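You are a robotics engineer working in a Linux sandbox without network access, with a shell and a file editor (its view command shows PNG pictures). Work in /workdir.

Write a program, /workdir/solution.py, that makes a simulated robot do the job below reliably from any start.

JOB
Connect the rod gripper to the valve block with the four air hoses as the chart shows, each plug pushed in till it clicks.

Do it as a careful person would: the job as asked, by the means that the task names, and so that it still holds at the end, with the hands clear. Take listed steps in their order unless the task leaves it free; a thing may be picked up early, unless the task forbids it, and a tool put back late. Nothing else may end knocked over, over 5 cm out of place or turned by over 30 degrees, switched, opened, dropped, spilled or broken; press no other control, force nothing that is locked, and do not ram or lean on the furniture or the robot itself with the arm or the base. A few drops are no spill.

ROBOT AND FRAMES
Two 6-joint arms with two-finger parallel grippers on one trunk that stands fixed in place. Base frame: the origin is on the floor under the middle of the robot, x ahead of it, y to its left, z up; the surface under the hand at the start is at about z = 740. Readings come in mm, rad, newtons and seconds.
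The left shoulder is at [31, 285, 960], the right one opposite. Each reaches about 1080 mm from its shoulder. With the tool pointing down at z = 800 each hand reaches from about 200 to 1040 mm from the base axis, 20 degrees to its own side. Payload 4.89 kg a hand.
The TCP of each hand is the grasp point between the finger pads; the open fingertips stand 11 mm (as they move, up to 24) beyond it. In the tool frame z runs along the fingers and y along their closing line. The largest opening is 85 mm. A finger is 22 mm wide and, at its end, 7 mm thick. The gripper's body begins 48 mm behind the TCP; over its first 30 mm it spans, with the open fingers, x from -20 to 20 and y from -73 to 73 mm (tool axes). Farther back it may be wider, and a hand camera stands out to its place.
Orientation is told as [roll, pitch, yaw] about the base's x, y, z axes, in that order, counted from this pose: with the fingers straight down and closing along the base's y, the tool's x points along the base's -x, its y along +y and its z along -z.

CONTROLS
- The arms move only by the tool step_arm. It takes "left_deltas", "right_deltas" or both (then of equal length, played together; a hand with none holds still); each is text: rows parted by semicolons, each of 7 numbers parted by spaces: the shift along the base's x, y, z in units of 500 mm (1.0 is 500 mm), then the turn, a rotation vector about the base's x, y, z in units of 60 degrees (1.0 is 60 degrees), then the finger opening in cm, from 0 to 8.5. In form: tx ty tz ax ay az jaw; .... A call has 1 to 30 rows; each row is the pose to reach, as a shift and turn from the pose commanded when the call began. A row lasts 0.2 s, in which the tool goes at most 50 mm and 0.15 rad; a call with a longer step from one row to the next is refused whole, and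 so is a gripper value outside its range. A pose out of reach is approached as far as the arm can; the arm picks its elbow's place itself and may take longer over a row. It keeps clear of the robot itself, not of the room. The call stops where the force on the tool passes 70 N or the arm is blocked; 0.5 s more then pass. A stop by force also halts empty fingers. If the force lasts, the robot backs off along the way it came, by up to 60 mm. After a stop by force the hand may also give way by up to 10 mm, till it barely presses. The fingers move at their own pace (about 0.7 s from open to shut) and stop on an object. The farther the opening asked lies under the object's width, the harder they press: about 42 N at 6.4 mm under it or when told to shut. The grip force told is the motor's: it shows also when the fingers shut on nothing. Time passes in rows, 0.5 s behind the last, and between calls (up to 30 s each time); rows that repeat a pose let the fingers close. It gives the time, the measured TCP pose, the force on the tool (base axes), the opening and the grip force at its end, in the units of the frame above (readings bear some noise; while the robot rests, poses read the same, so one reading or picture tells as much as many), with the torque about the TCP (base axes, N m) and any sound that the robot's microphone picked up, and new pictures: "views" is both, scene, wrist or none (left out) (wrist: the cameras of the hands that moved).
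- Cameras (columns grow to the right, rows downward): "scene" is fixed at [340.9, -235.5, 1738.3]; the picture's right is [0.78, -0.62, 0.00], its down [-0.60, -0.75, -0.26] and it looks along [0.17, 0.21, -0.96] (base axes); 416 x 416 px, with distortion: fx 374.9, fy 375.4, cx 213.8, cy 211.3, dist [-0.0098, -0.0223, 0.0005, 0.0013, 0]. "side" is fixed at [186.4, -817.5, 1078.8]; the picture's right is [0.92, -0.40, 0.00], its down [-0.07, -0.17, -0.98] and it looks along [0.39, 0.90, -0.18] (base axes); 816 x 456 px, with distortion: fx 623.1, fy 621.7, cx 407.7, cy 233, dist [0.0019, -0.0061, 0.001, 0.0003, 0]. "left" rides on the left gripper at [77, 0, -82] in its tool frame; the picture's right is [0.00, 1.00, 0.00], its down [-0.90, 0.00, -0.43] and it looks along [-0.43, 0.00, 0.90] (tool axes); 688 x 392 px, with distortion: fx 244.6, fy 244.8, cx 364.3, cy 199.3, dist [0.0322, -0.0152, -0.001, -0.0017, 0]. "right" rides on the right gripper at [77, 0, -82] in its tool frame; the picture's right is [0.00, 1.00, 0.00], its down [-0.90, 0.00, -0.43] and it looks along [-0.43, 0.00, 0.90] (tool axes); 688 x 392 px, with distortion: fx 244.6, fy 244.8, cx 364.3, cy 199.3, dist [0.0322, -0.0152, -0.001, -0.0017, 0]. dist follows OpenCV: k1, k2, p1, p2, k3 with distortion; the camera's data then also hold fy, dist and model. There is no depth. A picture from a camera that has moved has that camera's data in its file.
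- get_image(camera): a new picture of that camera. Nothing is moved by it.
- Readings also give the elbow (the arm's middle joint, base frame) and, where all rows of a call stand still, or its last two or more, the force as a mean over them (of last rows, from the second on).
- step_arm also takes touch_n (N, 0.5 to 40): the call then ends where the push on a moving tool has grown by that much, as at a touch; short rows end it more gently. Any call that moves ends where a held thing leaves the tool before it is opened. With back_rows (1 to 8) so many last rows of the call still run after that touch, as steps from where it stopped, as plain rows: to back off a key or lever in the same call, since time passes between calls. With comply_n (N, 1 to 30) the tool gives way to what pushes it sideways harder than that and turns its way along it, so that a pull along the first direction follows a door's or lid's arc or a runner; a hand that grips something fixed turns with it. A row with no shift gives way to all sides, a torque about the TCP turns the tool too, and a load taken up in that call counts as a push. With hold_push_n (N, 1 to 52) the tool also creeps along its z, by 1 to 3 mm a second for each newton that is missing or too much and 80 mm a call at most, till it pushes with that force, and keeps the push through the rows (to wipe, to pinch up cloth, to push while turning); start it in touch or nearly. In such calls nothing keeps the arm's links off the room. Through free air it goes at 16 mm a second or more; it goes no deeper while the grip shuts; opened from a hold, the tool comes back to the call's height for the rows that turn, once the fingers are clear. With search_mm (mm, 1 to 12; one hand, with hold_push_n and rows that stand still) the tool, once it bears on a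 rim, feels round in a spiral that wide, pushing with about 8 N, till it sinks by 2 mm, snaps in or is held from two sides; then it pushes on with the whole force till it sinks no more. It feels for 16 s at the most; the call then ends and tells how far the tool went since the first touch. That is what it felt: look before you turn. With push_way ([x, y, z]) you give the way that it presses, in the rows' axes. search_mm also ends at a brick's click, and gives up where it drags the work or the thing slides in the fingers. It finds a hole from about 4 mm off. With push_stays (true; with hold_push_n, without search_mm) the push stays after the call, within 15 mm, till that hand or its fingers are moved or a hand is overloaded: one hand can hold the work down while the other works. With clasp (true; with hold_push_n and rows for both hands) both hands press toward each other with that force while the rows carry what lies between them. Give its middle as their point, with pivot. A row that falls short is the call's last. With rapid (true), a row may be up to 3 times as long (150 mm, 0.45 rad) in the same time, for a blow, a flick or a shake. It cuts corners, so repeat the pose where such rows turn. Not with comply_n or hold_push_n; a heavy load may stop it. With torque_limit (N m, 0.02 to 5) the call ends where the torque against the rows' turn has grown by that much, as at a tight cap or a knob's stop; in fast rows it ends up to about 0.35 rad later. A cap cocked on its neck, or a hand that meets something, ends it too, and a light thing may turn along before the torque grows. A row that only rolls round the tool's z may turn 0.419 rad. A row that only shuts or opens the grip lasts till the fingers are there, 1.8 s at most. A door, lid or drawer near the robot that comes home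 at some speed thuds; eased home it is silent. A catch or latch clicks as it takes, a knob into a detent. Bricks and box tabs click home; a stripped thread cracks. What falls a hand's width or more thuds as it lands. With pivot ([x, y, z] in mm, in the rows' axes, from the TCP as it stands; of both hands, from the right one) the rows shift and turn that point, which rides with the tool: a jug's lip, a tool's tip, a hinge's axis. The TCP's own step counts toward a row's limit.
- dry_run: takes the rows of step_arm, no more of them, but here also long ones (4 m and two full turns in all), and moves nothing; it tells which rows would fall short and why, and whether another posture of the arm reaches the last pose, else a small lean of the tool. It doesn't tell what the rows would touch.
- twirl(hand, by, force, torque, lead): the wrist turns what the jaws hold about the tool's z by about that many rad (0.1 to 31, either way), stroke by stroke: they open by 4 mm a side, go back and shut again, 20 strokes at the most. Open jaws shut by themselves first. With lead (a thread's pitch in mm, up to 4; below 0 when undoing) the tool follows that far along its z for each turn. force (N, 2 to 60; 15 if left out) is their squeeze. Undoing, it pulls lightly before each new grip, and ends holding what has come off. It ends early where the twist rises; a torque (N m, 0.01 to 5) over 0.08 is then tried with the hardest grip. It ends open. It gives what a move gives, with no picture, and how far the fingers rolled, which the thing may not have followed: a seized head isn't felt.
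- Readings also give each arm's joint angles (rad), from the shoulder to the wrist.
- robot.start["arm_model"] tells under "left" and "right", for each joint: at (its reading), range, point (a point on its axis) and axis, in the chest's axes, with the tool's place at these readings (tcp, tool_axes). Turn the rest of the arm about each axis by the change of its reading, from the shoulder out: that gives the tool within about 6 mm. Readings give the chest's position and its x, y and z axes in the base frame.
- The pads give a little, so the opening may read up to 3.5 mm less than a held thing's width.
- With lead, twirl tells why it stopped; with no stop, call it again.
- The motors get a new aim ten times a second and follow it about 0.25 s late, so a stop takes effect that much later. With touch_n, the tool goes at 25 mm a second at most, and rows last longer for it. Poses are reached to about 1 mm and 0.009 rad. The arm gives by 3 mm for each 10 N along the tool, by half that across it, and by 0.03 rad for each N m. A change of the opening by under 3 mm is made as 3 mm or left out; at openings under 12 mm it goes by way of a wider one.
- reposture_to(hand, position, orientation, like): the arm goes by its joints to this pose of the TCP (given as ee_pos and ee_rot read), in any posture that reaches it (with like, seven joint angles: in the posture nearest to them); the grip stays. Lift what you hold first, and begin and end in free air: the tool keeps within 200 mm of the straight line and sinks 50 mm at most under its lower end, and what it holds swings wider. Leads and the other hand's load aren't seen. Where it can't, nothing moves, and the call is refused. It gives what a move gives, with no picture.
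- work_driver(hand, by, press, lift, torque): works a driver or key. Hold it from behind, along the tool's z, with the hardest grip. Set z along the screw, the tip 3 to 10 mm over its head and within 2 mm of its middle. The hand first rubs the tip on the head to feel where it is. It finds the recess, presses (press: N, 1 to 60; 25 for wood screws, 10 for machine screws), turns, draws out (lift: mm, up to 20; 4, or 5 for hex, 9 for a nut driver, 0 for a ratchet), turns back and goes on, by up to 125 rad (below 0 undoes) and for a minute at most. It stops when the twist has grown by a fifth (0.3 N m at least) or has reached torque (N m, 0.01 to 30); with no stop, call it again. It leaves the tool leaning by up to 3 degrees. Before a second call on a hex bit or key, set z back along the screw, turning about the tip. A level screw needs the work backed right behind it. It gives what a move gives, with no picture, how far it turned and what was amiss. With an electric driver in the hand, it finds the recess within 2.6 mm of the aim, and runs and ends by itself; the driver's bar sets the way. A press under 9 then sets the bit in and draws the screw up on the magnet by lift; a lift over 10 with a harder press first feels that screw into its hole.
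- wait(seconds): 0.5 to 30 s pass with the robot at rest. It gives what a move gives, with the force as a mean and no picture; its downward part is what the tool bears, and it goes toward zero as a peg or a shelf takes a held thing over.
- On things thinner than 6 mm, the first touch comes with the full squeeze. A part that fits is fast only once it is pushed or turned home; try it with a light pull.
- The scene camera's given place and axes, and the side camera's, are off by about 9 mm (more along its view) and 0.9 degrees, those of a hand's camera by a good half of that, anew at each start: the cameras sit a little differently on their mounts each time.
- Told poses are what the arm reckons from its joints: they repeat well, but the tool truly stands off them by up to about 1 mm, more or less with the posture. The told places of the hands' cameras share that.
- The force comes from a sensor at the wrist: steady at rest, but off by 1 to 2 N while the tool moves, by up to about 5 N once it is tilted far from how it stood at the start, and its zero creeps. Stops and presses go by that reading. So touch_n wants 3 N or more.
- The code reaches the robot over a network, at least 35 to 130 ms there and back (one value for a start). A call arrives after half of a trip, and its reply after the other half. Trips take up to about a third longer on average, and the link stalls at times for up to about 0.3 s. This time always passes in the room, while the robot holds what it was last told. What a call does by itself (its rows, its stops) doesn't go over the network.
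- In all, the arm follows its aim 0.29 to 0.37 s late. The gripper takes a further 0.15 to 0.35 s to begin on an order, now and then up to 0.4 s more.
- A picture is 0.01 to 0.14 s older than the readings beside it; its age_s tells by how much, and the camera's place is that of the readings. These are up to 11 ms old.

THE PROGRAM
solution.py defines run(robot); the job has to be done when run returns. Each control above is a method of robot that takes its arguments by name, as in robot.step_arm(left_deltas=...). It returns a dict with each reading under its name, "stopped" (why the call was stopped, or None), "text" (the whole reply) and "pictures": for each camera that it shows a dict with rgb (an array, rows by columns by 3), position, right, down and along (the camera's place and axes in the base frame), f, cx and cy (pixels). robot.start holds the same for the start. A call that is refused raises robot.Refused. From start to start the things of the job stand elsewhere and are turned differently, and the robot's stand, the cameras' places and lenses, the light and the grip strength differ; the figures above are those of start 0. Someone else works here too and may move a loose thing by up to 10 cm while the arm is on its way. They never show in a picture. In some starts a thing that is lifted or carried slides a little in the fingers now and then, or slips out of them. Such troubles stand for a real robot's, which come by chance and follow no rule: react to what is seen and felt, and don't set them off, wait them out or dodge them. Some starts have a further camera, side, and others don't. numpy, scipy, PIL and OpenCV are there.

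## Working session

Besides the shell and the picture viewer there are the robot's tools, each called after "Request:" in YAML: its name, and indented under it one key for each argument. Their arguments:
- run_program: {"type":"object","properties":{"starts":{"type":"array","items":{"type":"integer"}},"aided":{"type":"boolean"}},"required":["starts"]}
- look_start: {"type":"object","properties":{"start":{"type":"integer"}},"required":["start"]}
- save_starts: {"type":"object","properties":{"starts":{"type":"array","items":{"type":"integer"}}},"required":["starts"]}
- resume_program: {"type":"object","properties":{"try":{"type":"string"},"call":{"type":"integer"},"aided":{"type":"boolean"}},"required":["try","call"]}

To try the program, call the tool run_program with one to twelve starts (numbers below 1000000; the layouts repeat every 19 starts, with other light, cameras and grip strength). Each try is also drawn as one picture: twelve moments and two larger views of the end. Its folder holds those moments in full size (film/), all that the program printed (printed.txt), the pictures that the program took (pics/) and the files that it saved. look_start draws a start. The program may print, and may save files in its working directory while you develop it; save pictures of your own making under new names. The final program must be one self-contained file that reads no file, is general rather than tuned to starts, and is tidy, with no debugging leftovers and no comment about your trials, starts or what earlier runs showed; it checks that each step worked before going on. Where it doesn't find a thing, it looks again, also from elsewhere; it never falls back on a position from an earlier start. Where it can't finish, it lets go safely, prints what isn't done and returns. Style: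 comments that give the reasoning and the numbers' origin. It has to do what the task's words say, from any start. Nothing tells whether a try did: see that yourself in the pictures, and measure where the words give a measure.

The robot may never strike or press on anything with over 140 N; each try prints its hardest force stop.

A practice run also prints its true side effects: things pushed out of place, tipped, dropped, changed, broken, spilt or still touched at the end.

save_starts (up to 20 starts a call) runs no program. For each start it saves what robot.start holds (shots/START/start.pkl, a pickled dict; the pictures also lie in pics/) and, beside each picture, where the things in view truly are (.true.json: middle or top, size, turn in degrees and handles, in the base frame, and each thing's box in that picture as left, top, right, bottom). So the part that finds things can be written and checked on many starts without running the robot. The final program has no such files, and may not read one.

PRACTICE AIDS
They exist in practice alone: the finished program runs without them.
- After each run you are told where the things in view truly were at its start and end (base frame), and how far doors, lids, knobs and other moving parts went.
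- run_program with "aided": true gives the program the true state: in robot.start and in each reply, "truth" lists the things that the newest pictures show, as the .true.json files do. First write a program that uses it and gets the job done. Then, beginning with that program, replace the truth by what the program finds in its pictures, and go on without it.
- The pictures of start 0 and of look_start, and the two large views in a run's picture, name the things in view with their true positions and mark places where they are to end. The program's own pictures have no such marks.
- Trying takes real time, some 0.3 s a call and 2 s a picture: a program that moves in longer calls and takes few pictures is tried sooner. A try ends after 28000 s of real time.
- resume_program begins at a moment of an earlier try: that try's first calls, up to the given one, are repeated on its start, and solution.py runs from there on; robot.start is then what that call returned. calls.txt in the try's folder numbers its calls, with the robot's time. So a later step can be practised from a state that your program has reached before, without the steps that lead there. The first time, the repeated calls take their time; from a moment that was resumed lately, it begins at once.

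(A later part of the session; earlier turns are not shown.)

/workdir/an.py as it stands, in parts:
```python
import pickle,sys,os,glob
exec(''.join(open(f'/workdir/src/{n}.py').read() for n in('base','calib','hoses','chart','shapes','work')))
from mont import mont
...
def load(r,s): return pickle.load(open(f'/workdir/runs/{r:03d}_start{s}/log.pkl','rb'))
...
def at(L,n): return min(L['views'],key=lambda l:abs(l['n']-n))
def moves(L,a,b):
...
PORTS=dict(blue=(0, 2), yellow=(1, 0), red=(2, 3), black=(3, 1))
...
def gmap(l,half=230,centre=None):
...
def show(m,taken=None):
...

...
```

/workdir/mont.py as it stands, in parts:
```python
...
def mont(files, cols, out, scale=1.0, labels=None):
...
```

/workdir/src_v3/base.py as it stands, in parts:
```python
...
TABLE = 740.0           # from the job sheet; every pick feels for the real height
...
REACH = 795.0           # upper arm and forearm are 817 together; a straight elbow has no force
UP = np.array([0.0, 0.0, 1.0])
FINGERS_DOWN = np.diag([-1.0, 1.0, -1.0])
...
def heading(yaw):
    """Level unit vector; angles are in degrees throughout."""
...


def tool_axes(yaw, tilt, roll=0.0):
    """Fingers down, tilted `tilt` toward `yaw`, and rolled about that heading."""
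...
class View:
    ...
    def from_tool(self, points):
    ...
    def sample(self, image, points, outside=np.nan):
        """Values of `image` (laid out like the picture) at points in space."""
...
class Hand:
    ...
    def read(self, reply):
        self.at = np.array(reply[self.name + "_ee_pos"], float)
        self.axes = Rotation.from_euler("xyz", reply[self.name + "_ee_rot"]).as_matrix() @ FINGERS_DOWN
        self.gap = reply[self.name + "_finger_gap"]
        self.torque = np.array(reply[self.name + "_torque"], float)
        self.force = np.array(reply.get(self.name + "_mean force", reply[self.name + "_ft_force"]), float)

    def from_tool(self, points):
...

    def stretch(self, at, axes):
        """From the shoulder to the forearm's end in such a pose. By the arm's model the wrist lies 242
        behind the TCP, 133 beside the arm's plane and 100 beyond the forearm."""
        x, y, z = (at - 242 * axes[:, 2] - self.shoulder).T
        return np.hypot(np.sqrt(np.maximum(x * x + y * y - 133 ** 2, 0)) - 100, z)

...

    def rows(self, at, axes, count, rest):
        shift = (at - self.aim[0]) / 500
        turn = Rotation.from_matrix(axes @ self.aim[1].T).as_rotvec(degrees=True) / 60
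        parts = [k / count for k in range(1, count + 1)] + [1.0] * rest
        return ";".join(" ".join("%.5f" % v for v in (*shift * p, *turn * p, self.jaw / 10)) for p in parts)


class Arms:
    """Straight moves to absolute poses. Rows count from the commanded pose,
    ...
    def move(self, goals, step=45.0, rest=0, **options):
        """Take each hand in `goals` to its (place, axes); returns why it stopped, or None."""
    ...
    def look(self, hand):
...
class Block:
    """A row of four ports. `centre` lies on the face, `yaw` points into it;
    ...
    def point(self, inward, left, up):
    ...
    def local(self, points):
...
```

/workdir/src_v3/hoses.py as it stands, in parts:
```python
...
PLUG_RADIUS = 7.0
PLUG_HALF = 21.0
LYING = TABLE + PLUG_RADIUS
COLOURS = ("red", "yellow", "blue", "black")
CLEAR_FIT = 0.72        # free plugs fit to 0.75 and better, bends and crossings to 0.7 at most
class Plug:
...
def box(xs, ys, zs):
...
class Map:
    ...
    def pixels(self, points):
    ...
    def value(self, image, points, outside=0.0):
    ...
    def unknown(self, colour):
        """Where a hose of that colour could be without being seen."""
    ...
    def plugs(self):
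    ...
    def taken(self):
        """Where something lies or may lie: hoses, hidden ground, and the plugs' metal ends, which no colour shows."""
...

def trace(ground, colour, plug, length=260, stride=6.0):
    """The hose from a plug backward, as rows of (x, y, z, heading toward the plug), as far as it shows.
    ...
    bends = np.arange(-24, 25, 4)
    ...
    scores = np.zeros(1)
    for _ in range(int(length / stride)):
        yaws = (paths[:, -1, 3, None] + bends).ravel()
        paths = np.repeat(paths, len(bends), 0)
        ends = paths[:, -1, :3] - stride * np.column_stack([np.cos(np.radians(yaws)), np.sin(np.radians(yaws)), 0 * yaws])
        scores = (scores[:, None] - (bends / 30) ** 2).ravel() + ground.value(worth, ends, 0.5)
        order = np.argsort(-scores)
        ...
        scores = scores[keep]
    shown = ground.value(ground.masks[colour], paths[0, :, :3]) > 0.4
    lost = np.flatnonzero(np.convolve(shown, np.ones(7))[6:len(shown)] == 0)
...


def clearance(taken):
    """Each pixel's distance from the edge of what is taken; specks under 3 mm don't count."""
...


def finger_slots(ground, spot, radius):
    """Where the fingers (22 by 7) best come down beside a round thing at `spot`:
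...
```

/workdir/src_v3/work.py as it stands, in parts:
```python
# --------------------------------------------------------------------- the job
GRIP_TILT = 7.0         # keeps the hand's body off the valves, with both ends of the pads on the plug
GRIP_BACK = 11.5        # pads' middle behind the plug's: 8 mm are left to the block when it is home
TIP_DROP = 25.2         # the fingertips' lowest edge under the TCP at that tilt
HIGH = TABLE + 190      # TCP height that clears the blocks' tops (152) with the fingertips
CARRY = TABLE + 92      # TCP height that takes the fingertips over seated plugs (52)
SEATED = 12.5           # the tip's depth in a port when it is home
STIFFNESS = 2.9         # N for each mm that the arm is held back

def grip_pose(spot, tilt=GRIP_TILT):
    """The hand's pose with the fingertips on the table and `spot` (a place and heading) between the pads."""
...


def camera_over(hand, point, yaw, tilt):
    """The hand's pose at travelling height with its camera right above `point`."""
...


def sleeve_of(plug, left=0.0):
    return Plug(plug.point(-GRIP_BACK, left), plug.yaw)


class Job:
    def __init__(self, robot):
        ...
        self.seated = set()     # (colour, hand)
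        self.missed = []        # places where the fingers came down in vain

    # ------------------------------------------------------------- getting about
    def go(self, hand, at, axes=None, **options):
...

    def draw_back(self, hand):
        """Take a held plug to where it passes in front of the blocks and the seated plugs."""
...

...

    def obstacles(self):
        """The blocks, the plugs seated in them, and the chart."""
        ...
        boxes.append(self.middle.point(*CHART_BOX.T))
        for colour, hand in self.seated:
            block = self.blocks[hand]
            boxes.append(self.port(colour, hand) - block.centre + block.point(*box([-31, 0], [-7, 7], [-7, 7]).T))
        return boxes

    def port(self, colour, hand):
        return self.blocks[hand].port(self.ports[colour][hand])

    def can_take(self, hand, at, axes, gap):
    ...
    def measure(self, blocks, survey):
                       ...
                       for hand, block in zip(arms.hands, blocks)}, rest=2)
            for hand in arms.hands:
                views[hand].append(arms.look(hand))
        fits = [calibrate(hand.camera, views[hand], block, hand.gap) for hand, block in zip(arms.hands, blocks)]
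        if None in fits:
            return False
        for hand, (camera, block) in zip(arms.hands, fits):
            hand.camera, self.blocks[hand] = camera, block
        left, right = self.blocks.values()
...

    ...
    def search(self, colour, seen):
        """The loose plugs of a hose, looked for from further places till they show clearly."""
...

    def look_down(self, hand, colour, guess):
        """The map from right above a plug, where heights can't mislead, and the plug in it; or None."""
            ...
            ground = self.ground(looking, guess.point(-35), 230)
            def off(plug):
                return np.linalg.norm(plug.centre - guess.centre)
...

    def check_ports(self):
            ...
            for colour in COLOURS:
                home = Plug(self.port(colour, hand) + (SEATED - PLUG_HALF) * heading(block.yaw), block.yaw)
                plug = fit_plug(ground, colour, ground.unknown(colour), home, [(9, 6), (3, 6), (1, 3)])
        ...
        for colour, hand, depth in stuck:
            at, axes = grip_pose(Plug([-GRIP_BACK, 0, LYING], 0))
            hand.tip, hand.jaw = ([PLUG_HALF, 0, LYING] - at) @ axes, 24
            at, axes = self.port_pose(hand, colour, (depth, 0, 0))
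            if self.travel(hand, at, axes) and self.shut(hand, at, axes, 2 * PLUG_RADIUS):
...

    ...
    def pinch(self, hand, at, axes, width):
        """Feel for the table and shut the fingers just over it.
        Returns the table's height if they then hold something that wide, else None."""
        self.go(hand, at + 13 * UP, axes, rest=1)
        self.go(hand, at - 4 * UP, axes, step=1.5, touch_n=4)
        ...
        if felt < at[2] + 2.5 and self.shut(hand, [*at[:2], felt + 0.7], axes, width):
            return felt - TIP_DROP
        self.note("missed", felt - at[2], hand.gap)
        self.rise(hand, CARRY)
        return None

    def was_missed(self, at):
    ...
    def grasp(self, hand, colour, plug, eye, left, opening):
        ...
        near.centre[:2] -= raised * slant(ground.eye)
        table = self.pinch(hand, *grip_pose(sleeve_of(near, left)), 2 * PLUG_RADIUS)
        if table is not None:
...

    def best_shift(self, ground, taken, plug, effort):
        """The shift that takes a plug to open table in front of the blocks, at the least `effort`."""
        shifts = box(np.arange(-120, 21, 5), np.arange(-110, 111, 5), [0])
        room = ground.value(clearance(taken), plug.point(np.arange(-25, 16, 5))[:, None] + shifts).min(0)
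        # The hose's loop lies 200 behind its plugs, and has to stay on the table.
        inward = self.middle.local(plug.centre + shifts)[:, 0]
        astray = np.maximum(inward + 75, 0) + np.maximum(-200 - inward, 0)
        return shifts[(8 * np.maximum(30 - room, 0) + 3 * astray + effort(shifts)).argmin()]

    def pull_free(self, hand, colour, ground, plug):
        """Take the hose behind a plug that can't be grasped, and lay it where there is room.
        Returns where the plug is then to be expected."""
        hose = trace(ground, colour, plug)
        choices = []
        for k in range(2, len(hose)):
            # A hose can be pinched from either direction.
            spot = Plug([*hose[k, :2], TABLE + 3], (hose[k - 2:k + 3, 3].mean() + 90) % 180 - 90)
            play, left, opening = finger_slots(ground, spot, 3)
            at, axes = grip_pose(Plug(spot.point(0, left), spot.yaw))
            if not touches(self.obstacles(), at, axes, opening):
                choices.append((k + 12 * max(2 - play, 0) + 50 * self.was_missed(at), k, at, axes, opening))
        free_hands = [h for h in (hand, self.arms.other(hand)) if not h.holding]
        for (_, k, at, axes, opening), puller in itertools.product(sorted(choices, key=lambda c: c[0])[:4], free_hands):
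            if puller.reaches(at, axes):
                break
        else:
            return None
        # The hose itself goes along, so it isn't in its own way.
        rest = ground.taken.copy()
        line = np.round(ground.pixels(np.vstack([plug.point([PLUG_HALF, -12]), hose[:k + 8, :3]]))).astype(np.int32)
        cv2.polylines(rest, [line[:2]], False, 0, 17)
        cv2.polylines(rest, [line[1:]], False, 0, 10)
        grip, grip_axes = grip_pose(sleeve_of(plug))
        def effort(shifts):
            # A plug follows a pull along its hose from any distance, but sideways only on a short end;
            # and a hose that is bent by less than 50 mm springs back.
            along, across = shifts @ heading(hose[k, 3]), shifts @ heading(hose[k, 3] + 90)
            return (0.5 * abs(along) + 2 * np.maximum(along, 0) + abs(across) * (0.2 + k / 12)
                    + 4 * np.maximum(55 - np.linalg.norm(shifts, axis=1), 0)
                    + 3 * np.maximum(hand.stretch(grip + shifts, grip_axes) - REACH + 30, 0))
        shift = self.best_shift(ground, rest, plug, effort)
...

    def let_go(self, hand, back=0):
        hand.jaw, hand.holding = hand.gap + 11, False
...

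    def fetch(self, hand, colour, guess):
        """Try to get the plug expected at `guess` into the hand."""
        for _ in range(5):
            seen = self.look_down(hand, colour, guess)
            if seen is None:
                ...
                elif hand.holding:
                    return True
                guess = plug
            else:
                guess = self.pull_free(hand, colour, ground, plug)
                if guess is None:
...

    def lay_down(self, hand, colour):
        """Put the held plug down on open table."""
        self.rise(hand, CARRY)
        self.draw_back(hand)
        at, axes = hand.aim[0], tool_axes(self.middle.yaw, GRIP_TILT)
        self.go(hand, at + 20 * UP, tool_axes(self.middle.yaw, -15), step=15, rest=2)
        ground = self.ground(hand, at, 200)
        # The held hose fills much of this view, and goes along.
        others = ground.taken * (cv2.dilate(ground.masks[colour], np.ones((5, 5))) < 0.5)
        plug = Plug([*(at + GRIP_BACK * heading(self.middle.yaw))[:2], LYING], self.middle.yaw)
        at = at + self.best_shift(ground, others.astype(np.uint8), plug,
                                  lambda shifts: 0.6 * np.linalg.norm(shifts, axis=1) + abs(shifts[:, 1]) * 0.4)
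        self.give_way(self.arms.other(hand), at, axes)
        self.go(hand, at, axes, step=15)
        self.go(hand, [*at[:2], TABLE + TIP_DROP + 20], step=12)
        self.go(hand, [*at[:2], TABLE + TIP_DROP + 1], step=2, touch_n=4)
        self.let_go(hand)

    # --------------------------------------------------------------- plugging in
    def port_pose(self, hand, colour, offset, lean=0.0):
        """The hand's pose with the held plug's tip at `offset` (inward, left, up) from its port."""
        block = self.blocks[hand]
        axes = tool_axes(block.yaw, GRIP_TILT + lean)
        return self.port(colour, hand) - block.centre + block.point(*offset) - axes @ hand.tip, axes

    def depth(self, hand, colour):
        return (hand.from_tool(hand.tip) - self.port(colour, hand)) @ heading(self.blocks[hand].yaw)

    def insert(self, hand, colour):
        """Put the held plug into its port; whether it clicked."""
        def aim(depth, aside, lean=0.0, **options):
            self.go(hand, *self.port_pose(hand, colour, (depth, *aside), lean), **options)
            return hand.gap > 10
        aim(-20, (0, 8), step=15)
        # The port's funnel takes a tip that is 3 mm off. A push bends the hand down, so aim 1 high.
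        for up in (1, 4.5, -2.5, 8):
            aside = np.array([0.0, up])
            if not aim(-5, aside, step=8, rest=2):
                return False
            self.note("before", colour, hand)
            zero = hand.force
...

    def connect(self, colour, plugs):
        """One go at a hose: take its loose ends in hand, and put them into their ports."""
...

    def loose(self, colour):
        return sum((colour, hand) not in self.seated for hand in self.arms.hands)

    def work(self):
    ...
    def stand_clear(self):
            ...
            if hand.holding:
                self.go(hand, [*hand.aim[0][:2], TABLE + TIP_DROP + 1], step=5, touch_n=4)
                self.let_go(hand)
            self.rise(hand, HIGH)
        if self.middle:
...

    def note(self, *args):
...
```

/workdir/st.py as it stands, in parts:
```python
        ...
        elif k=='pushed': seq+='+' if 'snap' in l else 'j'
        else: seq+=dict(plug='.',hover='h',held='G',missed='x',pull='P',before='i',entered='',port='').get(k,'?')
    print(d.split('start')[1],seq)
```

View /workdir/v/a.png

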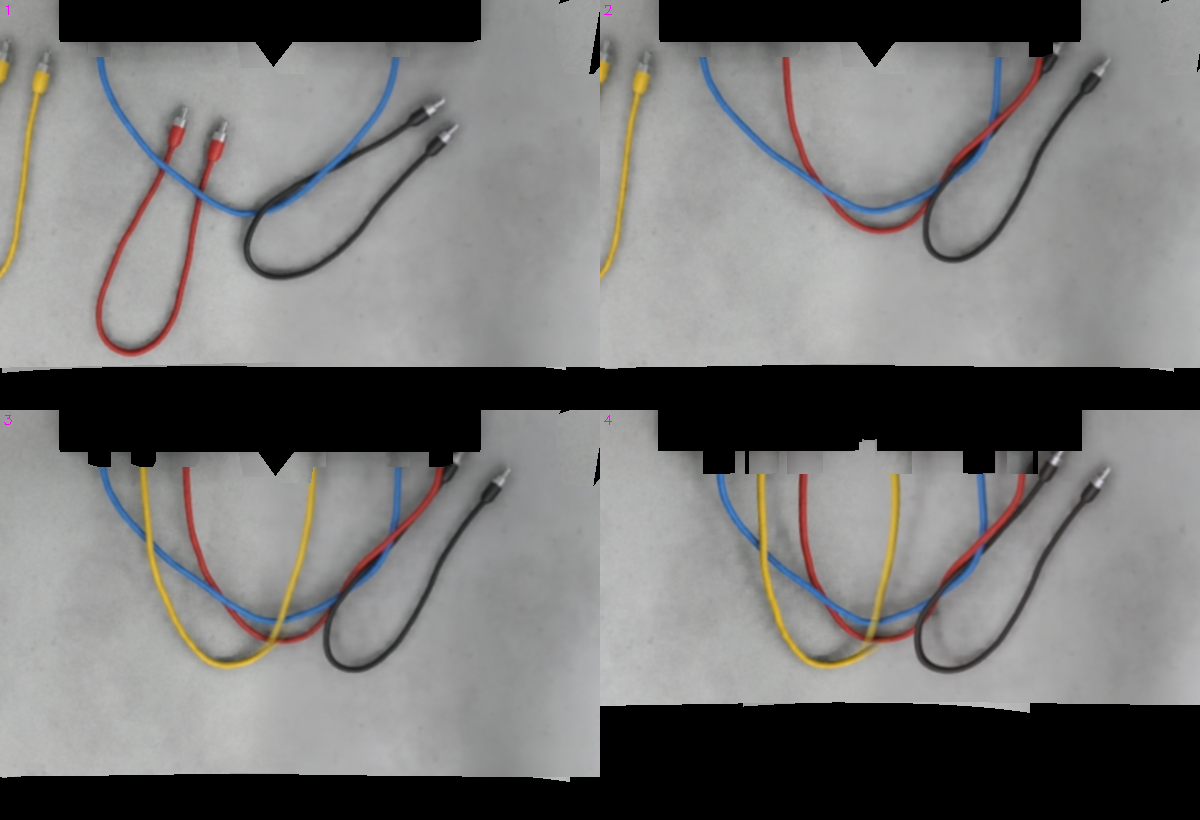

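```bash
cd /workdir && python - <<'E'
exec(open('/workdir/an.py').read())
L=load(13,3); moves(L,340,358)
for n in (339,351):
    l=at(L,n); print(l['tool'][0],Rotation.from_matrix(l['tool'][1]@FINGERS_DOWN).as_euler('xyz',degrees=True),l['other'][0])
print(L['views'][-1]['blocks'])
E
sed -n 345,352p runs/013_start3/calls.txt | cut -c1-250
```

```text
340 t518 travel r [336.1 322.9 930. ] e[ 4.6 -1.3  0.2] F[ 1.  -0.1 -0.5] gap13.5  
341 t520 travel r [336.1 322.9 795.2] e[ 4.6 -1.2  0.6] F[ 1.   0.2 -0.3] gap13.5  
342 t521 pinch r [336.1 322.9 778.2] e[ 4.8 -2.3  0.2] F[ 1.  -0.4 -0.2] gap13.5  
343 t524 pinch r [336.1 322.9 761.2] e[ 5.  -1.8  4.3] F[ 0.9  0.  -0.2] gap13.5 stopped in row 12 (right han 
344 t525 shut r [336.1 322.9 766.2] e[-0.2  0.2  0. ] F[ 0.9 -0.  -0.7] gap5.3  
345 t527 pull_free r [336.1 322.9 783.2] e[-0.1  0.3  0. ] F[ 1.   0.1 -1.6] gap5.3  
346 t529 pull_free r [331.1 377.9 783.2] e[  2.8 -35.3  -0.6] F[ 0.9 -0.8 -1.3] gap5.3 fell short 
347 t530 let_go r [333.9 342.6 782.6] e[0.1 0.  0. ] F[ 1.  -0.5 -1.1] gap16.5  
348 t532 let_go r [334.  342.6 827.6] e[-0.1  0.4  0.5] F[ 1.1  0.1 -1.2] gap16.5  
349 t533 rise r [334.  342.6 930. ] e[  0.1   0.5 -98.9] F[ 1.  -0.1 -1.4] gap24.4 fell short 
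350 t535 travel r [451.4 328.8 930. ] e[-0.4 -0.4 -0.2] F[0.6 0.6 0.2] gap24.4  
352 t537 give_way l [535.  695.4 980.9] e[-0.5  0.1  0.4] F[ 0.2  0.  -2.1] gap85.1  
353 t539 travel r [344.4 361.7 930. ] e[-0.3  0.  -0.3] F[ 1.   0.4 -0.9] gap13.2  
354 t540 travel r [344.4 361.7 795.2] e[-0.2 -0.3 18. ] F[ 1.   0.5 -0.9] gap13.2 fell short 
355 t541 rise r [344.2 361.4 930. ] e[0.2 0.3 0. ] F[ 0.5  0.5 -1.2] gap13.2  
356 t542 give_way r [344.2 -12.3 930. ] e[  0.2 314.1  -0.2] F[ 0.9  1.  -1.2] gap13.2 fell short 
357 t545 travel l [477.2 247.7 930. ] e[ 0.7 12.9  0.8] F[-0.4  1.6 -0.8] gap24.1 fell short 
[434.9 292.3 930.4] [  0.2  11.7 -25.3] [534.3 619.8 980.7]
[451.  328.4 929.8] [  0.   12.2 -10. ] [534.3 619.8 980.7]
[(array([614.9, 211.9, 785.5]), 0.35633995300508625), (array([615.7, -12.1, 786.2]), -0.1338752611312789)]
345 526.8 s step_arm
346 528.7 s step_arm
347 530.4 s step_arm
348 531.9 s step_arm
349 533.4 s step_arm
350 535.3 s step_arm
351 535.4 s get_image
352 536.9 s step_arm
```

```bash
cd /workdir && cat > src/exp3.py <<'E'


def run(robot):
    arms = Arms(robot); R, L = arms.right, arms.left
    out = []
    for lp in ([535, 695, 980], [535, 520, 930]):
        arms.move({L: (lp, tool_axes(0, 7)), R: ([450, -150, 930], tool_axes(0, 7))}, rest=2)
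        for z in (765, 930):
            for yaw in (-90, -45, 0, 45, 90):
                for x in (200, 250, 300, 350, 400, 500):
                    ax = tool_axes(yaw, 7)
                    rows = ";".join(R.rows(np.array([x, y, z]), ax, 1, 0) for y in range(-200, 501, 25))
                    try: t = robot.dry_run(right_deltas=rows)["text"]
                    except robot.Refused as e: t = "REF " + str(e)
                    out.append(f"{lp[1]} {z} {yaw} {x} | {t}")
    open("dry.txt", "w").write("\n".join(out))
E
cat build.sh; cat src/base.py src/exp3.py > solution.py
```

```text
#!/bin/sh
cd /workdir; cat src/base.py src/calib.py src/hoses.py src/chart.py src/shapes.py src/work.py > solution.py
[ "$1" = dev ] && cat src/dev.py >> solution.py
python3 -m pyflakes solution.py 2>/dev/null || python3 -m py_compile solution.py
```

Request:
run_program:
  starts: [3]
  aided: true

```text
start 3: the program ran to its end; ended at 11 s after 122 calls; force stops 0; side effects: none; picture: runs/014_start3/film.png
truly, at the start (base frame, mm): blue air hose middle [333.0, 21.0, 743.0]; blue hose plug middle [453.0, 61.0, 747.0], turned -85.0 degrees; blue hose plug middle [471.0, 44.0, 747.0], turned -75.0 degrees; yellow air hose middle [341.0, 288.0, 743.0]; yellow hose plug middle [476.0, 298.0, 747.0], turned -95.0 degrees; yellow hose plug middle [473.0, 256.0, 747.0], turned -95.0 degrees; red air hose middle [344.0, 174.0, 745.0]; red hose plug middle [474.0, 174.0, 748.0], turned 96.0 degrees; red hose plug middle [449.0, 100.0, 747.0], turned 51.0 degrees; black air hose middle [315.0, -103.0, 743.0]; black hose plug middle [434.0, -38.0, 747.0], turned -70.0 degrees; black hose plug middle [448.0, -78.0, 747.0], turned -70.0 degrees; hose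 chart middle [846.0, 98.0, 928.0], turned -91.0 degrees
truly, at the end (base frame, mm): blue air hose middle [333.0, 21.0, 743.0]; blue hose plug middle [453.0, 61.0, 747.0], turned -85.0 degrees; blue hose plug middle [471.0, 44.0, 747.0], turned -75.0 degrees; yellow air hose middle [341.0, 288.0, 743.0]; yellow hose plug middle [476.0, 298.0, 747.0], turned -95.0 degrees; yellow hose plug middle [473.0, 256.0, 747.0], turned -95.0 degrees; red air hose middle [344.0, 174.0, 745.0]; red hose plug middle [474.0, 174.0, 748.0], turned 96.0 degrees; red hose plug middle [449.0, 100.0, 747.0], turned 51.0 degrees; black air hose middle [315.0, -103.0, 743.0]; black hose plug middle [434.0, -38.0, 747.0], turned -70.0 degrees; black hose plug middle [448.0, -78.0, 747.0], turned -70.0 degrees
```

```bash
cd /workdir && grep -E "^(695|520) 765 0 (200|350) " runs/014_start3/dry.txt | cut -c1-900
```

```text
695 765 0 200 | right hand would fall short: row 1, 2, 18, 19, 20, 21, 22, 23, 24, 25, 26, 27, 28, 29 (row 1: the arm would meet the robot's body; short by 43.0 mm and 0.0 rad; no clear posture reaches the last pose from here)
695 765 0 350 | right hand would fall short: row 24, 25, 26, 27, 28, 29 (row 24: the arm would meet the other arm; short by 17.0 mm and 0.0 rad; no clear posture reaches the last pose from here; it does with the tool turned by [0.524, 0.0, 0.07] rad about the base axes)
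520 765 0 200 | right hand would fall short: row 1, 2, 17, 18, 19, 20, 21, 22, 23, 24, 25, 26, 27, 28, 29 (row 1: the arm would meet the robot's body; short by 43.0 mm and 0.0 rad; no clear posture reaches the last pose from here)
520 765 0 350 | right hand would fall short: row 28, 29 (row 28: joint 3 at its end (1 is at the shoulder); short by 6.0 mm and 0.0 rad; no clear posture reaches the last pose from here; it does with the tool turned by [0.524, 0.0, 0.07] rad about the base axes)
```

```bash
cd /workdir && python - <<'E'
import re,collections
T=collections.OrderedDict()
for l in open('runs/014_start3/dry.txt'):
    k,t=l.split(' | ',1); k=k.split()
    m=re.search(r'short: row ([\d, ]+)\(row \d+: (.*?);',t)
    bad=set(map(int,re.findall(r'\d+',m.group(1)))) if m else set()
    ok=[-200+25*(r-1) for r in range(1,30) if r not in bad]
    why=m.group(2) if m else ''
    why='B' if 'body' in why else 'A' if 'other arm' in why else 'J' if 'joint' in why else why[:6]
    T.setdefault(tuple(k[:3]),[]).append(f"{min(ok) if ok else '-'}..{max(ok) if ok else '-'}{why}")
print('x= 200 250 300 350 400 500')
for k,v in T.items(): print(*k,' '.join('%-11s'%s for s in v))
E
```

```text
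x= 200 250 300 350 400 500
695 765 -90 -..-B       -200..200A  -200..275A  -200..425J  -200..400J  -200..350J 
695 765 -45 -..-B       -200..175A  -200..250A  -200..350A  -200..425J  -200..375J 
695 765 0 -150..200B  -175..200B  -200..250A  -200..350A  -200..450J  -200..400J 
695 765 45 -..-B       -175..225B  -200..300A  -200..400A  -200..450J  -200..425J 
695 765 90 -..-B       -175..250B  -200..350A  -200..475J  -200..450J  -200..425J 
695 930 -90 -200..125A  -200..175A  -200..250A  -200..400J  -200..375J  -200..325J 
695 930 -45 -200..150A  -200..150A  -200..175A  -200..400J  -200..400J  -200..350J 
695 930 0 -200..150A  -200..200A  -200..225A  -200..275A  -200..425J  -200..375J 
695 930 45 -200..175A  -200..175A  -200..225A  -200..450J  -200..425J  -200..400J 
695 930 90 -200..200A  -200..225A  -200..250A  -200..450J  -200..425J  -200..400J 
520 765 -90 -..-B       -200..225A  -200..325A  -200..425J  -200..400J  -200..350J 
520 765 -45 -..-B       -200..200A  -200..300A  -200..425J  -200..425J  -200..375J 
520 765 0 -150..175B  -175..200B  -200..300A  -200..450J  -200..450J  -200..400J 
520 765 45 -..-B       -175..225B  -200..350A  -200..475J  -200..450J  -200..425J 
520 765 90 -..-B       -175..300B  -200..400A  -200..475J  -200..450J  -200..425J 
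520 930 -90 -200..125A  -200..200A  -200..400J  -200..350A  -200..350A  -200..325J 
520 930 -45 -200..125A  -200..125A  -200..425J  -200..400A  -200..350A  -200..350J 
520 930 0 -200..150A  -200..200A  -200..225A  -200..425J  -200..375A  -200..375J 
520 930 45 -200..150A  -200..200A  -200..475J  -200..450A  -200..375A  -200..400J 
520 930 90 -200..175A  -200..225A  -200..475J  -200..425A  -200..400A  -200..400J 
```

```bash
cd /workdir && python - <<'E'
exec(open('/workdir/an.py').read())
# hose length from whole traces, and forces at the ends of carrying moves
for s in (0,13,17,18):
    L=load(13,s); ls=[l for l in L['views'] if l['who'][-2:]==['overview','ground']][:2]
    for l in ls:
        m=gmap(l,420)
        for c in COLOURS:
            P=[p for p in m.plugs[c] if p.score>.8]
            if len(P)==2:
                h=trace(m,c,P[0],560); d=np.linalg.norm(h[:,:2]-P[1].point(-21)[:2],axis=1); d[:20]=99
                if d.min()<4: print(s,c,6*d.argmin(),end='; ')
F=[]
for s in (0,1,2,3,4,6,11,12,13,15,17,18):
    L=load(13,s)
    for m in L['moves']:
        w=[w for w in m['who'] if w!='go'][-1]
        if w in('connect','give_way','draw_back','rise'):
            for h,(g,p,f,gap) in m['hands'].items():
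                if 11<gap<15.5: F.append((np.linalg.norm(f),s,m['n'],w))
F.sort(reverse=True); print(); print(len(F),[(round(f,1),*r) for f,*r in F[:10]],np.median([f[0] for f in F]))
E
```

```text
0 red 468; 0 yellow 468; 0 red 468; 0 black 462; 13 yellow 468; 13 yellow 468; 17 red 462; 17 yellow 468; 17 red 468; 17 black 456; 18 red 468; 18 yellow 468; 18 blue 462; 18 red 468; 18 blue 462; 18 black 456; 
357 [(np.float64(28.0), 2, 83, 'give_way'), (np.float64(20.4), 2, 82, 'give_way'), (np.float64(3.3), 12, 212, 'connect'), (np.float64(3.1), 12, 221, 'connect'), (np.float64(2.6), 3, 282, 'rise'), (np.float64(2.5), 3, 100, 'give_way'), (np.float64(2.3), 3, 268, 'connect'), (np.float64(2.3), 3, 283, 'draw_back'), (np.float64(2.3), 0, 90, 'connect'), (np.float64(2.2), 3, 221, 'give_way')] 0.9949874371066199
```

```bash
cd /workdir && cat > src/held.py <<'E'


# ------------------------------------------------------------ the plug in hand
GRIP_TILT = 7.0         # keeps the hand's body off the valves, with both ends of the pads on the plug
GRIP_BACK = 11.5        # pads' middle behind the plug's: 8 mm are left to the block when it is home
TIP_DROP = 25.2         # the fingertips' lowest edge under the TCP at that tilt


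def grip_pose(spot):
    """The hand's pose with the fingertips on the table and `spot` (a place and heading) between the pads."""
    axes = tool_axes(spot.yaw, GRIP_TILT)
    return np.array([*(spot.centre - (TIP_DROP - PLUG_RADIUS) * axes[:, 2])[:2], TABLE + TIP_DROP]), axes


def sleeve_of(plug, left=0.0):
    return Plug(plug.point(-GRIP_BACK, left), plug.yaw)


def held_points(ahead=0.0, up=0.0, pitch=0.0):
    """In the tool's frame, for a plug that has slid and pitched so much in the pads: its tip,
    and the upper front edges of its nipple and of its sleeve."""
    at, axes = grip_pose(Plug([0, 0, LYING], 0))
    points = np.array([[PLUG_HALF, 0, 0], [20, 0, 3], [-1.3, 0, 6.8]]) + [GRIP_BACK, 0, 0]
    return (Rotation.from_euler("y", -pitch, degrees=True).apply(points) + [ahead, 0, LYING + up] - at) @ axes


def held_edges(view, port):
    """The heights on the face at which the camera sees those two edges of a plug held just before
    a `port`: the nipple's against the dark hole, the sleeve's against the bright collar.
    None if the plug hides the hole."""
    heights, across = np.arange(9, -30, -0.2), np.arange(-8, 8.1, 0.2)
    face = view.sample(view.rgb, port.point(0, across, heights[:, None]), 0)
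    line = face[:, abs(across) < 1.6].mean((1, 2))
    # Between the hole (radius 4) and the brass ring (7.5) the face shows.
    field = np.median(face[abs(heights - 1) < 3][:, abs(abs(across) - 5.85) < 0.65].mean(2))
    darkest = np.where(abs(heights - 1.3) < 2.3, line, np.inf).argmin()
    heights, face, line = heights[darkest:], face[darkest:], line[darkest:]
    if line[0] > 0.55 * field:
        return None
    rise = np.argmax(line > line[0] + 0.16 * field)
    nipple = heights[np.argmax(line > (line[0] + line[rise:rise + 8].max()) / 2)]
    # Every sleeve is dark in at least one channel.
    fall = ndimage.gaussian_filter1d(face[:, abs(across) < 2.5].min(2).mean(1), 2.5, order=1)
    return nipple, heights[np.where(abs(nipple - heights - 15) < 7, fall, np.inf).argmin()]


def held_lie(view, port, edges):
    """The (ahead, up, pitch) of the held plug that explain these edges. They are seen to 0.4 mm;
    a grasp leaves about 1.5 and 0.8 mm, and a sliding plug pitches by some 10 degrees."""
    eye = port.local(view.at)
    def misfit(lie):
        rays = port.local(view.from_tool(held_points(*lie)[1:])) - eye
        return [*(eye[2] - eye[0] * rays[:, 2] / rays[:, 0] - edges) / 0.4, *lie / [1.5, 0.8, 10]]
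    return optimize.least_squares(misfit, np.zeros(3)).x
E
sed -i 's#src/shapes.py src/work.py#src/shapes.py src/held.py src/work.py#' build.sh
sed -i "s/'shapes','work'/'shapes','held','work'/" an.py
python - <<'E'
import re
p='/workdir/src/work.py'; s=open(p).read()
def rep(a,b,n=1):
    global s
    assert s.count(a)==n,(s.count(a),a); s=s.replace(a,b)
def between(a,b,new):
    global s
    i=s.index(a); j=s.index(b,i); s=s[:i]+new+s[j:]
between("GRIP_TILT = 7.0","HIGH = TABLE","")
between("def grip_pose(","def camera_over","")
between("def sleeve_of","class Job","")
rep("""        self.missed = []        # places where the fingers came down in vain
""","""        self.missed = []        # places where the fingers came down in vain
        self.cocked = 0         # how many plugs in a row seemed to lie badly in the pads
""")
between("    def draw_back(self","    def obstacles(self",'''    def carry(self, goals):
        """Move hands that hold plugs; whether they got there. A carried hose may hook a seated one, whose
        plugs come out at 12 N, while free carrying takes 3 N at most: so go by feel, and slacken such a pull."""
        if not self.seated:
            return not self.arms.move(goals, step=18)
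        begun = {hand: hand.aim[0] for hand in goals}
        if not self.arms.move(goals, step=10, touch_n=6):
            return True
        self.note("hooked")
        self.arms.move({hand: (hand.at + (at - hand.at) * 40 / max(np.linalg.norm(at - hand.at), 40), None)
                        for hand, at in begun.items()}, step=10)
        return False

    def draw_back(self, hand):
        """Take a held plug to where it passes in front of the blocks and the seated plugs; whether it got there."""
        self.rise(hand, CARRY)
        excess = self.middle.local(hand.aim[0])[0] + 70
        return excess < 10 or self.carry({hand: (hand.aim[0] - excess * heading(self.middle.yaw), None)})

    def give_way(self, hand, at, axes, spare=0):
        """Take `hand` to its own side, so that the other hand can take this pose; whether it is out of the way.
        A nearly shut hand is 110 wide; its camera stands out by 105 and is 70 wide. 20 more keep them apart."""
        gap = max(55, hand.side * (axes @ [105, 0, -100])[1] + 35) + (75 if hand.holding else 170)
        upright = tool_axes(self.middle.yaw, GRIP_TILT)
        if hand.side * (hand.aim[0][1] - at[1]) > gap + 105 * abs(hand.aim[1][1, 0]):
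            return True
        if not hand.holding:
            self.rise(hand, HIGH)
        elif not self.draw_back(hand):
            return False
        place = hand.aim[0].copy()
        place[0] = min(place[0], self.middle.centre[0] - 60)
        place[1] = hand.side * max(hand.side * place[1], hand.side * at[1] + gap + 5 + spare)
        return self.carry({hand: (place, upright)}) if hand.holding else not self.go(hand, place, upright)

    def travel(self, hand, at, axes, spare=0):
        """Take an empty hand to a pose in free air, over everything on the way; whether it got there."""
        if not self.give_way(self.arms.other(hand), at, axes, spare):
            return False
        self.rise(hand, HIGH)
        if at[2] < HIGH and self.go(hand, [*at[:2], HIGH], axes):
            return False
        return not self.go(hand, at, axes, rest=2)

''')
rep("boxes.append(self.port(colour, hand) - block.centre + block.point(*box([-31, 0], [-7, 7], [-7, 7]).T))",
    "boxes.append(self.port(colour, hand).point(*box([-31, 0], [-7, 7], [-7, 7]).T))")
rep("""        for colour, hand in self.seated:
            block = self.blocks[hand]
""","""        for colour, hand in self.seated:
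""")
rep("""        return self.blocks[hand].port(self.ports[colour][hand])
""",'''        """The frame of that hose's port on that hand's side."""
        block = self.blocks[hand]
        return Block(block.port(self.ports[colour][hand]), block.yaw)
''')
between("    def look_down(self","            def off(plug):",'''    def map_over(self, hand, spot, jaw):
        """The map from right above a spot on a hose, by this hand if it can get there; or None."""
        # Leaning back shows the most of the hose, and leaning forward reaches farthest.
        for looking, tilt, back in ((hand, -12, 35), (hand, 8, 70), (self.arms.other(hand), -12, 35), (hand, 8, -60)):
            at, axes = camera_over(looking, spot.point(-back), np.clip(spot.yaw, -50, 50), tilt)
            if not looking.holding and looking.reaches(at, axes):
                looking.jaw = jaw
                arrived = self.travel(looking, at, axes, spare=15 + jaw * 0.6)
                return self.ground(looking, spot.point(-35), 230) if arrived else None
        return None

    def look_down(self, hand, colour, guess):
        """The map from right above a plug, where heights can't mislead, and the plug in it; or None."""
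        for _ in range(3):
            ground = self.map_over(hand, guess, 24)
            if ground is None:
                return None
''')
rep("home = Plug(self.port(colour, hand) + (SEATED - PLUG_HALF) * heading(block.yaw), block.yaw)",
    "home = Plug(self.port(colour, hand).point(SEATED - PLUG_HALF, 0, 0), block.yaw)")
rep("""            at, axes = grip_pose(Plug([-GRIP_BACK, 0, LYING], 0))
            hand.tip, hand.jaw = ([PLUG_HALF, 0, LYING] - at) @ axes, 24
""","""            hand.tip, hand.jaw = held_points()[0], 24
""")
rep('''        """Feel for the table and shut the fingers just over it.
        Returns the table's height if they then hold something that wide, else None."""
''','''        """Feel for the table and shut the fingers just over it; whether they hold something that wide."""
''')
rep("""            return felt - TIP_DROP
""","""            return True
""")
rep("""        self.rise(hand, CARRY)
        return None
""","""        self.rise(hand, CARRY)
        return False
""")
between("        table = self.pinch(hand, *grip_pose(sleeve_of(near","    def best_shift",'''        if not self.pinch(hand, *grip_pose(sleeve_of(near, left)), 2 * PLUG_RADIUS):
            return False
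        hand.tip = held_points()[0]
        self.note("held", colour, hand, hand.gap)
        self.rise(hand, CARRY)
        return True

''')
between("    def best_shift","    def let_go",'''    def best_shift(self, ground, taken, plug, effort):
        """The shift that takes a plug to open table in front of the blocks, at the least `effort`."""
        shifts = box(np.arange(-120, 21, 5), np.arange(-110, 111, 5), [0])
        room = ground.value(clearance(taken), plug.point(np.arange(-25, 16, 5))[:, None] + shifts).min(0)
        # The hose's loop lies 200 behind its plugs, and has to stay on the table.
        inward, left, _ = self.middle.local(plug.centre + shifts).T
        astray = np.maximum(inward + 75, 0) + np.maximum(-200 - inward, 0) + np.maximum(abs(left) - 280, 0)
        return shifts[(8 * np.maximum(30 - room, 0) + 3 * astray + effort(shifts)).argmin()]

    def best_hold(self, hand, colour, ground, plug):
        """Where to pinch the hose behind a plug: as near to it as the fingers have room. Returns
        (cost, the hose up to there, the hand that reaches it, that hand's pose and opening) or None."""
        hose, holds = trace(ground, colour, plug), []
        for k in range(2, len(hose) - 1):
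            # A hose can be pinched from either direction.
            spot = Plug(hose[k, :3], (hose[k - 2:k + 3, 3].mean() + 90) % 180 - 90)
            play, left, opening = finger_slots(ground, spot, 3)
            at, axes = grip_pose(Plug(spot.point(0, left), spot.yaw))
            if ground.value(ground.masks[colour], hose[k - 1:k + 2, :3]).min() > 0.4:
                holds += [(k + 12 * max(2 - play, 0) + 50 * self.was_missed(at) + 10 * (h is not hand),
                           hose[:k + 1], h, (at, axes), opening) for h in self.arms.hands if not h.holding]
        return next((hold for hold in sorted(holds, key=lambda hold: hold[0])
                     if self.can_take(hold[2], *hold[3], hold[4])), None)

    def pull_free(self, hand, colour, ground, plug, least):
        """Take the hose behind a plug that can't be grasped, and lay it where there is room, at
        `least` so far away. Returns where the plug is then to be expected; None if nothing could be done."""
        hold = self.best_hold(hand, colour, ground, plug)
        if hold is None or hold[0] > 35:
            farther = self.map_over(hand, Plug(plug.point(-130), plug.yaw), 85)
            holds = [hold, farther and self.best_hold(hand, colour, farther, plug)]
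            hold = min(filter(None, holds), key=lambda hold: hold[0], default=None)
        if hold is None:
            return None
        _, hose, puller, (at, axes), puller.jaw = hold
        length = STRIDE * (len(hose) - 1)
        # The hose itself goes along, so it isn't in its own way.
        rest = ground.taken.copy()
        line = np.vstack([plug.point([PLUG_HALF, -12]), trace(ground, colour, plug)[:len(hose) + 7, :3]])
        line = np.round(ground.pixels(line)).astype(np.int32)
        cv2.polylines(rest, [line[:2]], False, 0, 17)
        cv2.polylines(rest, [line[1:]], False, 0, 10)
        chord = (plug.centre - hose[-1, :3])[:2] / np.linalg.norm((plug.centre - hose[-1, :3])[:2])
        grip, grip_axes = grip_pose(sleeve_of(plug))
        def effort(shifts):
            # A plug follows a pull along its hose from any distance, also under other hoses. Sideways it
            # follows only on a short end, and shoves along what lies in its way.
            along, across = shifts[:, :2] @ chord, abs(shifts[:, :2] @ [-chord[1], chord[0]])
            way = ground.value(clearance(rest), plug.centre + np.linspace(0.1, 1, 12)[:, None, None] * shifts)
            cost = 0.5 * abs(along) + 2 * np.maximum(along, 0) + across * (0.2 + length / 70 + 3 * (way.min(0) < 3))
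            excesses = [least - np.linalg.norm(shifts, axis=1), hand.overreach(grip + shifts, grip_axes) + 30,
                        puller.overreach(at + shifts, axes) + 10]
            # A seated end is a tether; its hose begins 30 before the port.
            excesses += [np.linalg.norm(at + shifts - self.port(colour, h).point(-30, 0, 0), axis=1)
                         - (HOSE_LENGTH - length - 30) for h in self.arms.hands if (colour, h) in self.seated]
            return cost + 4 * np.maximum(excesses, 0).sum(0)
        shift = self.best_shift(ground, rest, plug, effort)
        self.note("pull", colour, puller.name, plug, len(hose) - 1, puller.jaw, shift)
        if not (self.give_way(self.arms.other(puller), at + shift, axes) and self.travel(puller, at + 30 * UP, axes)):
            return None
        if not self.pinch(puller, at, axes, 6):
            self.missed.append(at)
            return plug
        for place in (at + 18 * UP, at + shift + 18 * UP, at + shift + 3 * UP):
            if self.go(puller, place, step=5, touch_n=6):
                break
        self.let_go(puller)
        return Plug(plug.centre + (puller.at - at) * [1, 1, 0], plug.yaw)

''')
rep("""        for _ in range(5):
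            seen = self.look_down""","""        # A hose that is bent by less than 50 mm springs back; where that wasn't enough, pull farther.
        for least in (55, 70, 85, 55, 70):
            seen = self.look_down""")
rep("guess = self.pull_free(hand, colour, ground, plug)","guess = self.pull_free(hand, colour, ground, plug, least)")
between("    def lay_down","    def connect",'''    def lay_down(self, hand, colour):
        """Put the held plug down on open table."""
        self.draw_back(hand)
        at, axes = hand.aim[0], tool_axes(self.middle.yaw, GRIP_TILT)
        self.go(hand, at + 20 * UP, tool_axes(self.middle.yaw, -15), step=15, rest=2)
        ground = self.ground(hand, at, 200)
        # The held hose fills much of this view, and goes along.
        others = ground.taken * (cv2.dilate(ground.masks[colour], np.ones((5, 5))) < 0.5)
        plug = Plug([*(at + GRIP_BACK * heading(self.middle.yaw))[:2], LYING], self.middle.yaw)
        shift = self.best_shift(ground, others.astype(np.uint8), plug,
                                lambda shifts: 0.6 * np.linalg.norm(shifts, axis=1) + abs(shifts[:, 1]) * 0.4)
        self.go(hand, at, axes, step=15)
        if self.give_way(self.arms.other(hand), at + shift, axes):
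            self.carry({hand: (at + shift, axes)})
        self.set_down(hand)

    def set_down(self, hand):
        # By feel, since a hose that is pressed onto the table keeps the kink.
        self.go(hand, [*hand.aim[0][:2], TABLE + TIP_DROP + 1], step=3, touch_n=4)
        self.let_go(hand)

    # --------------------------------------------------------------- plugging in
    def port_pose(self, hand, colour, offset, lean=0.0):
        """The hand's pose with the held plug's tip at `offset` (inward, left, up) from its port."""
        port = self.port(colour, hand)
        axes = tool_axes(port.yaw, GRIP_TILT + lean)
        return port.point(*offset) - axes @ hand.tip, axes

    def gauge(self, hand, colour):
        """Hold the plug just before its port and see how it lies in the pads, where it may have slid.
        Returns its pitch; None if it can't be put in like that."""
        port, up = self.port(colour, hand), 0.0
        for _ in range(3):
            self.go(hand, *self.port_pose(hand, colour, (-5, 0, up)), step=6, rest=2)
            view = self.arms.look(hand)
            edges = held_edges(view, port)
            # The nipple has to end within the hole, whose own rim is at -4.
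            if edges is None or edges[0] < -2.6:
                up += -4.5 if edges is None else 4.5
                continue
            ahead, _, pitch = lie = held_lie(view, port, edges)
            hand.tip = held_points(*lie)[0]
            self.note("gauge", colour, hand, up, np.array(edges), lie)
            # A plug goes in at a pitch of -8 to 5, and the hand can lean forward freely but back only by 4.5.
            return pitch if -20 < pitch < 9.5 and abs(ahead) < 4.5 else None
        self.note("gauge", colour, hand, up, None)
        return None

    def insert(self, hand, colour, up, lean):
        """Push the held plug into its port; whether it clicked."""
        port, aside = self.port(colour, hand), np.array([0.0, up])
        def push(depth, aside, **options):
            self.go(hand, *self.port_pose(hand, colour, (depth, *aside), lean), **options)
            return port.local(hand.from_tool(hand.tip))[0]
        push(-4, aside, step=3, rest=2)
        self.note("before", colour, hand)
        zero, clicks = hand.force, self.arms.heard.count("snap")
        # Held back at the rim, this push ends at 20 N, which doesn't shift the plug in the pads.
        depth = push(7, aside, step=2, rest=2)
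        self.note("entered", depth, hand.force - zero)
        for _ in range(3):
            # Deeper than 17 the pads meet the block.
            if not (hand.holding and 2.5 < depth < 17) or self.arms.heard.count("snap") > clicks:
                break
            # Yield to what presses from the side. The catch takes about 20 N, and the plug slides
            # in the pads from 30 N on. The push bends the hand down by nearly 1 mm.
            aside += np.clip(port.local(port.centre + hand.force - zero)[1:] / STIFFNESS, -2.5, 2.5)
            depth = push(depth + 34 / STIFFNESS, aside + [0, 0.8], step=2, rest=2)
            self.note("pushed", lean, aside, depth, hand.force - zero, "snap" * (self.arms.heard.count("snap") > clicks))
        if self.arms.heard.count("snap") == clicks:
            push(-8, aside, step=4)
            return False
        self.seated.add((colour, hand))
        self.go(hand, hand.at, step=3)
        self.let_go(hand, back=10)
        return True

    def plug_in(self, hand, colour):
        """Put the held plug into its port, or else back on the table, where it lies straight for a new grip."""
        self.go(hand, *self.port_pose(hand, colour, (-20, 0, 8)), step=15)
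        # The port's funnel takes a tip that is 3 mm off; each new try is aimed a little differently.
        for up, nod in ((1, -1), (-1.5, -3), (3.5, 2)):
            pitch = self.gauge(hand, colour) if hand.holding else None
            self.cocked = 0 if pitch is not None else self.cocked + 1
            # If every new grip seems bad, doubt the picture and try.
            if not hand.holding or (pitch is None and self.cocked % 4):
                break
            if self.insert(hand, colour, up, max(nod - (pitch or 0), -4.5)):
                return
        self.go(hand, *self.port_pose(hand, colour, (-20, 0, 8)), step=6)
        if hand.holding:
            self.lay_down(hand, colour)

    def bring(self, hand, colour):
        """Carry the held plug to its port, with the other hand's beside it; whether it got there."""
        other = self.arms.other(hand)
        at, axes = self.port_pose(hand, colour, (-40, 0, 28))
        if not other.holding:
            return self.draw_back(hand) and self.give_way(other, at, axes) and self.carry({hand: (at, axes)})
        beside = self.port_pose(other, colour, (-40, 0, 28))[0]
        beside[1] = at[1] + other.side * max(other.side * (beside[1] - at[1]), 135)
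        return self.draw_back(hand) and self.draw_back(other) and self.carry({hand: (at, axes), other: (beside, axes)})

''')
between("""        for hand in arms.hands:
            if not hand.holding:
                continue""","    def loose",'''        for hand in arms.hands:
            if hand.holding and self.bring(hand, colour):
                self.plug_in(hand, colour)
            elif hand.holding:
                self.lay_down(hand, colour)

''')
rep("""                self.go(hand, [*hand.aim[0][:2], TABLE + TIP_DROP + 1], step=5, touch_n=4)
                self.let_go(hand)
""","""                self.set_down(hand)
""")
open(p,'w').write(s)

p='/workdir/src/base.py'; s=open(p).read()
between("    def stretch(self","    def rows(self",'''    def overreach(self, at, axes):
        """How far such a pose lies outside the arm's room; under 0 within it. By the arm's model the wrist
        lies 242 behind the TCP, 133 beside the arm's plane and 100 beyond the forearm. By dry runs the
        arm meets the trunk within 235 of the shoulders, and the other arm from a bearing of 60 degrees on."""
        x, y, z = (at - 242 * axes[:, 2] - self.shoulder).T
        stretch = np.hypot(np.sqrt(np.maximum(x * x + y * y - 133 ** 2, 0)) - 100, z)
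        way = at - self.shoulder
        return np.max([stretch - REACH, 235 - way[..., 0], way @ heading(-self.side * (59 + 90))], axis=0)

    def reaches(self, at, axes):
        # The wrist rolls 175 degrees either way from the arm's plane, which lies up to 15 outside the bearing.
        x, y, _ = at - self.shoulder
        roll = np.degrees(np.arctan2(-axes[1, 0], -axes[0, 0]) - np.arctan2(y, x))
        return self.overreach(at, axes) < 0 and abs(roll - 12 * self.side) < 160

''')
rep("""        self.torque = np.array(reply[self.name + "_torque"], float)
""","")
open(p,'w').write(s)

p='/workdir/src/hoses.py'; s=open(p).read()
rep("""LYING = TABLE + PLUG_RADIUS
""","""HOSE_LENGTH = 466.0     # between the plugs
STRIDE = 6.0            # between the points of a traced hose
LYING = TABLE + PLUG_RADIUS
""")
rep("def trace(ground, colour, plug, length=260, stride=6.0):","def trace(ground, colour, plug, length=260):")
rep("int(length / stride)","int(length / STRIDE)")
rep("- stride * np","- STRIDE * np")
between("    shown = ground.value(ground.masks[colour], paths[0","def clearance",'''    # It may run on under other things, but not over bare table.
    bare = ground.value(ground.masks[colour] + ground.unknown(colour), paths[0, :, :3], 1) < 0.3
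    shown = (ground.value(ground.masks[colour], paths[0, :, :3]) > 0.4) & (np.cumsum(bare) < 3)
    return paths[0, :np.flatnonzero(shown).max(initial=0) + 1]


''')
open(p,'w').write(s)
E
sed -i "s/before='i',entered='',port=''/before='i',entered='',port='',hooked='H',gauge='g'/" st.py
./build.sh dev; python - <<'E'
exec(open('/workdir/an.py').read())
# gauge on the stored in-hand samples
P=pickle.load(open('face.pkl','rb')); at0,ax0=grip_pose(Plug([0,0,LYING],0)); R=[]
for l,im,a,e in P:
    v=view(l); r=l['cam']=='right'; b=Block(*l['blocks'][r]); port=Block(b.port(PORTS[l['colour']][r]),b.yaw)
    ed=held_edges(v,port)
    if ed is None: continue
    lie=held_lie(v,port,ed); tt=l['c']+21*l['u']
    R.append((lie[2]-np.degrees(np.arcsin((ax0@l['u'])[2])),*(ax0@(tt-held_points(*lie)[0]))[[0,2]]))
R=np.array(R); print(len(R),len(P),R.mean(0),R.std(0),abs(R).max(0))
# the traces of start 0's black hose
L=load(13,0); ls=[l for l in L['views'] if l['who'][-2:]==['overview','ground']]; ims=[]
for l in (ls[6],ls[7],at(L,207),at(L,226)):
    m=gmap(l,230,np.array([560,-160,0])); im=show(m)
    for p in m.plugs['black']:
        h=trace(m,'black',p); print(l['n'],p.centre,round(p.score,2),len(h),h[-1,3]-h[0,3])
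        for q in m.pixels(h[:,:3]): cv2.circle(im,(460-int(q[0]),460-int(q[1])),1,(0,255,0),-1)
    ims.append(im)
mont(ims,4,'v/a.png',0.8)
E
```

```text
173 186 [-0.3  0.3 -0.1] [0.7 0.7 0.6] [2.6 2.3 1.6]
173 [ 620.  -275.1  747. ] 0.88 44 -152.0
173 [ 603.8 -253.1  747. ] 0.63 44 -172.0
173 [ 437.7 -149.1  747. ] 0.53 36 24.0
173 [ 641.9 -232.6  747. ] 0.52 44 164.0
173 [ 574.  -227.8  747. ] 0.48 10 24.0
173 [ 541.5 -208.6  747. ] 0.45 16 20.0
174 [ 619.7 -276.6  747. ] 0.99 44 -120.0
174 [ 641.  -234.1  747. ] 0.49 44 132.0
207 [ 641.  -234.3  747. ] 0.74 21 0.0
```

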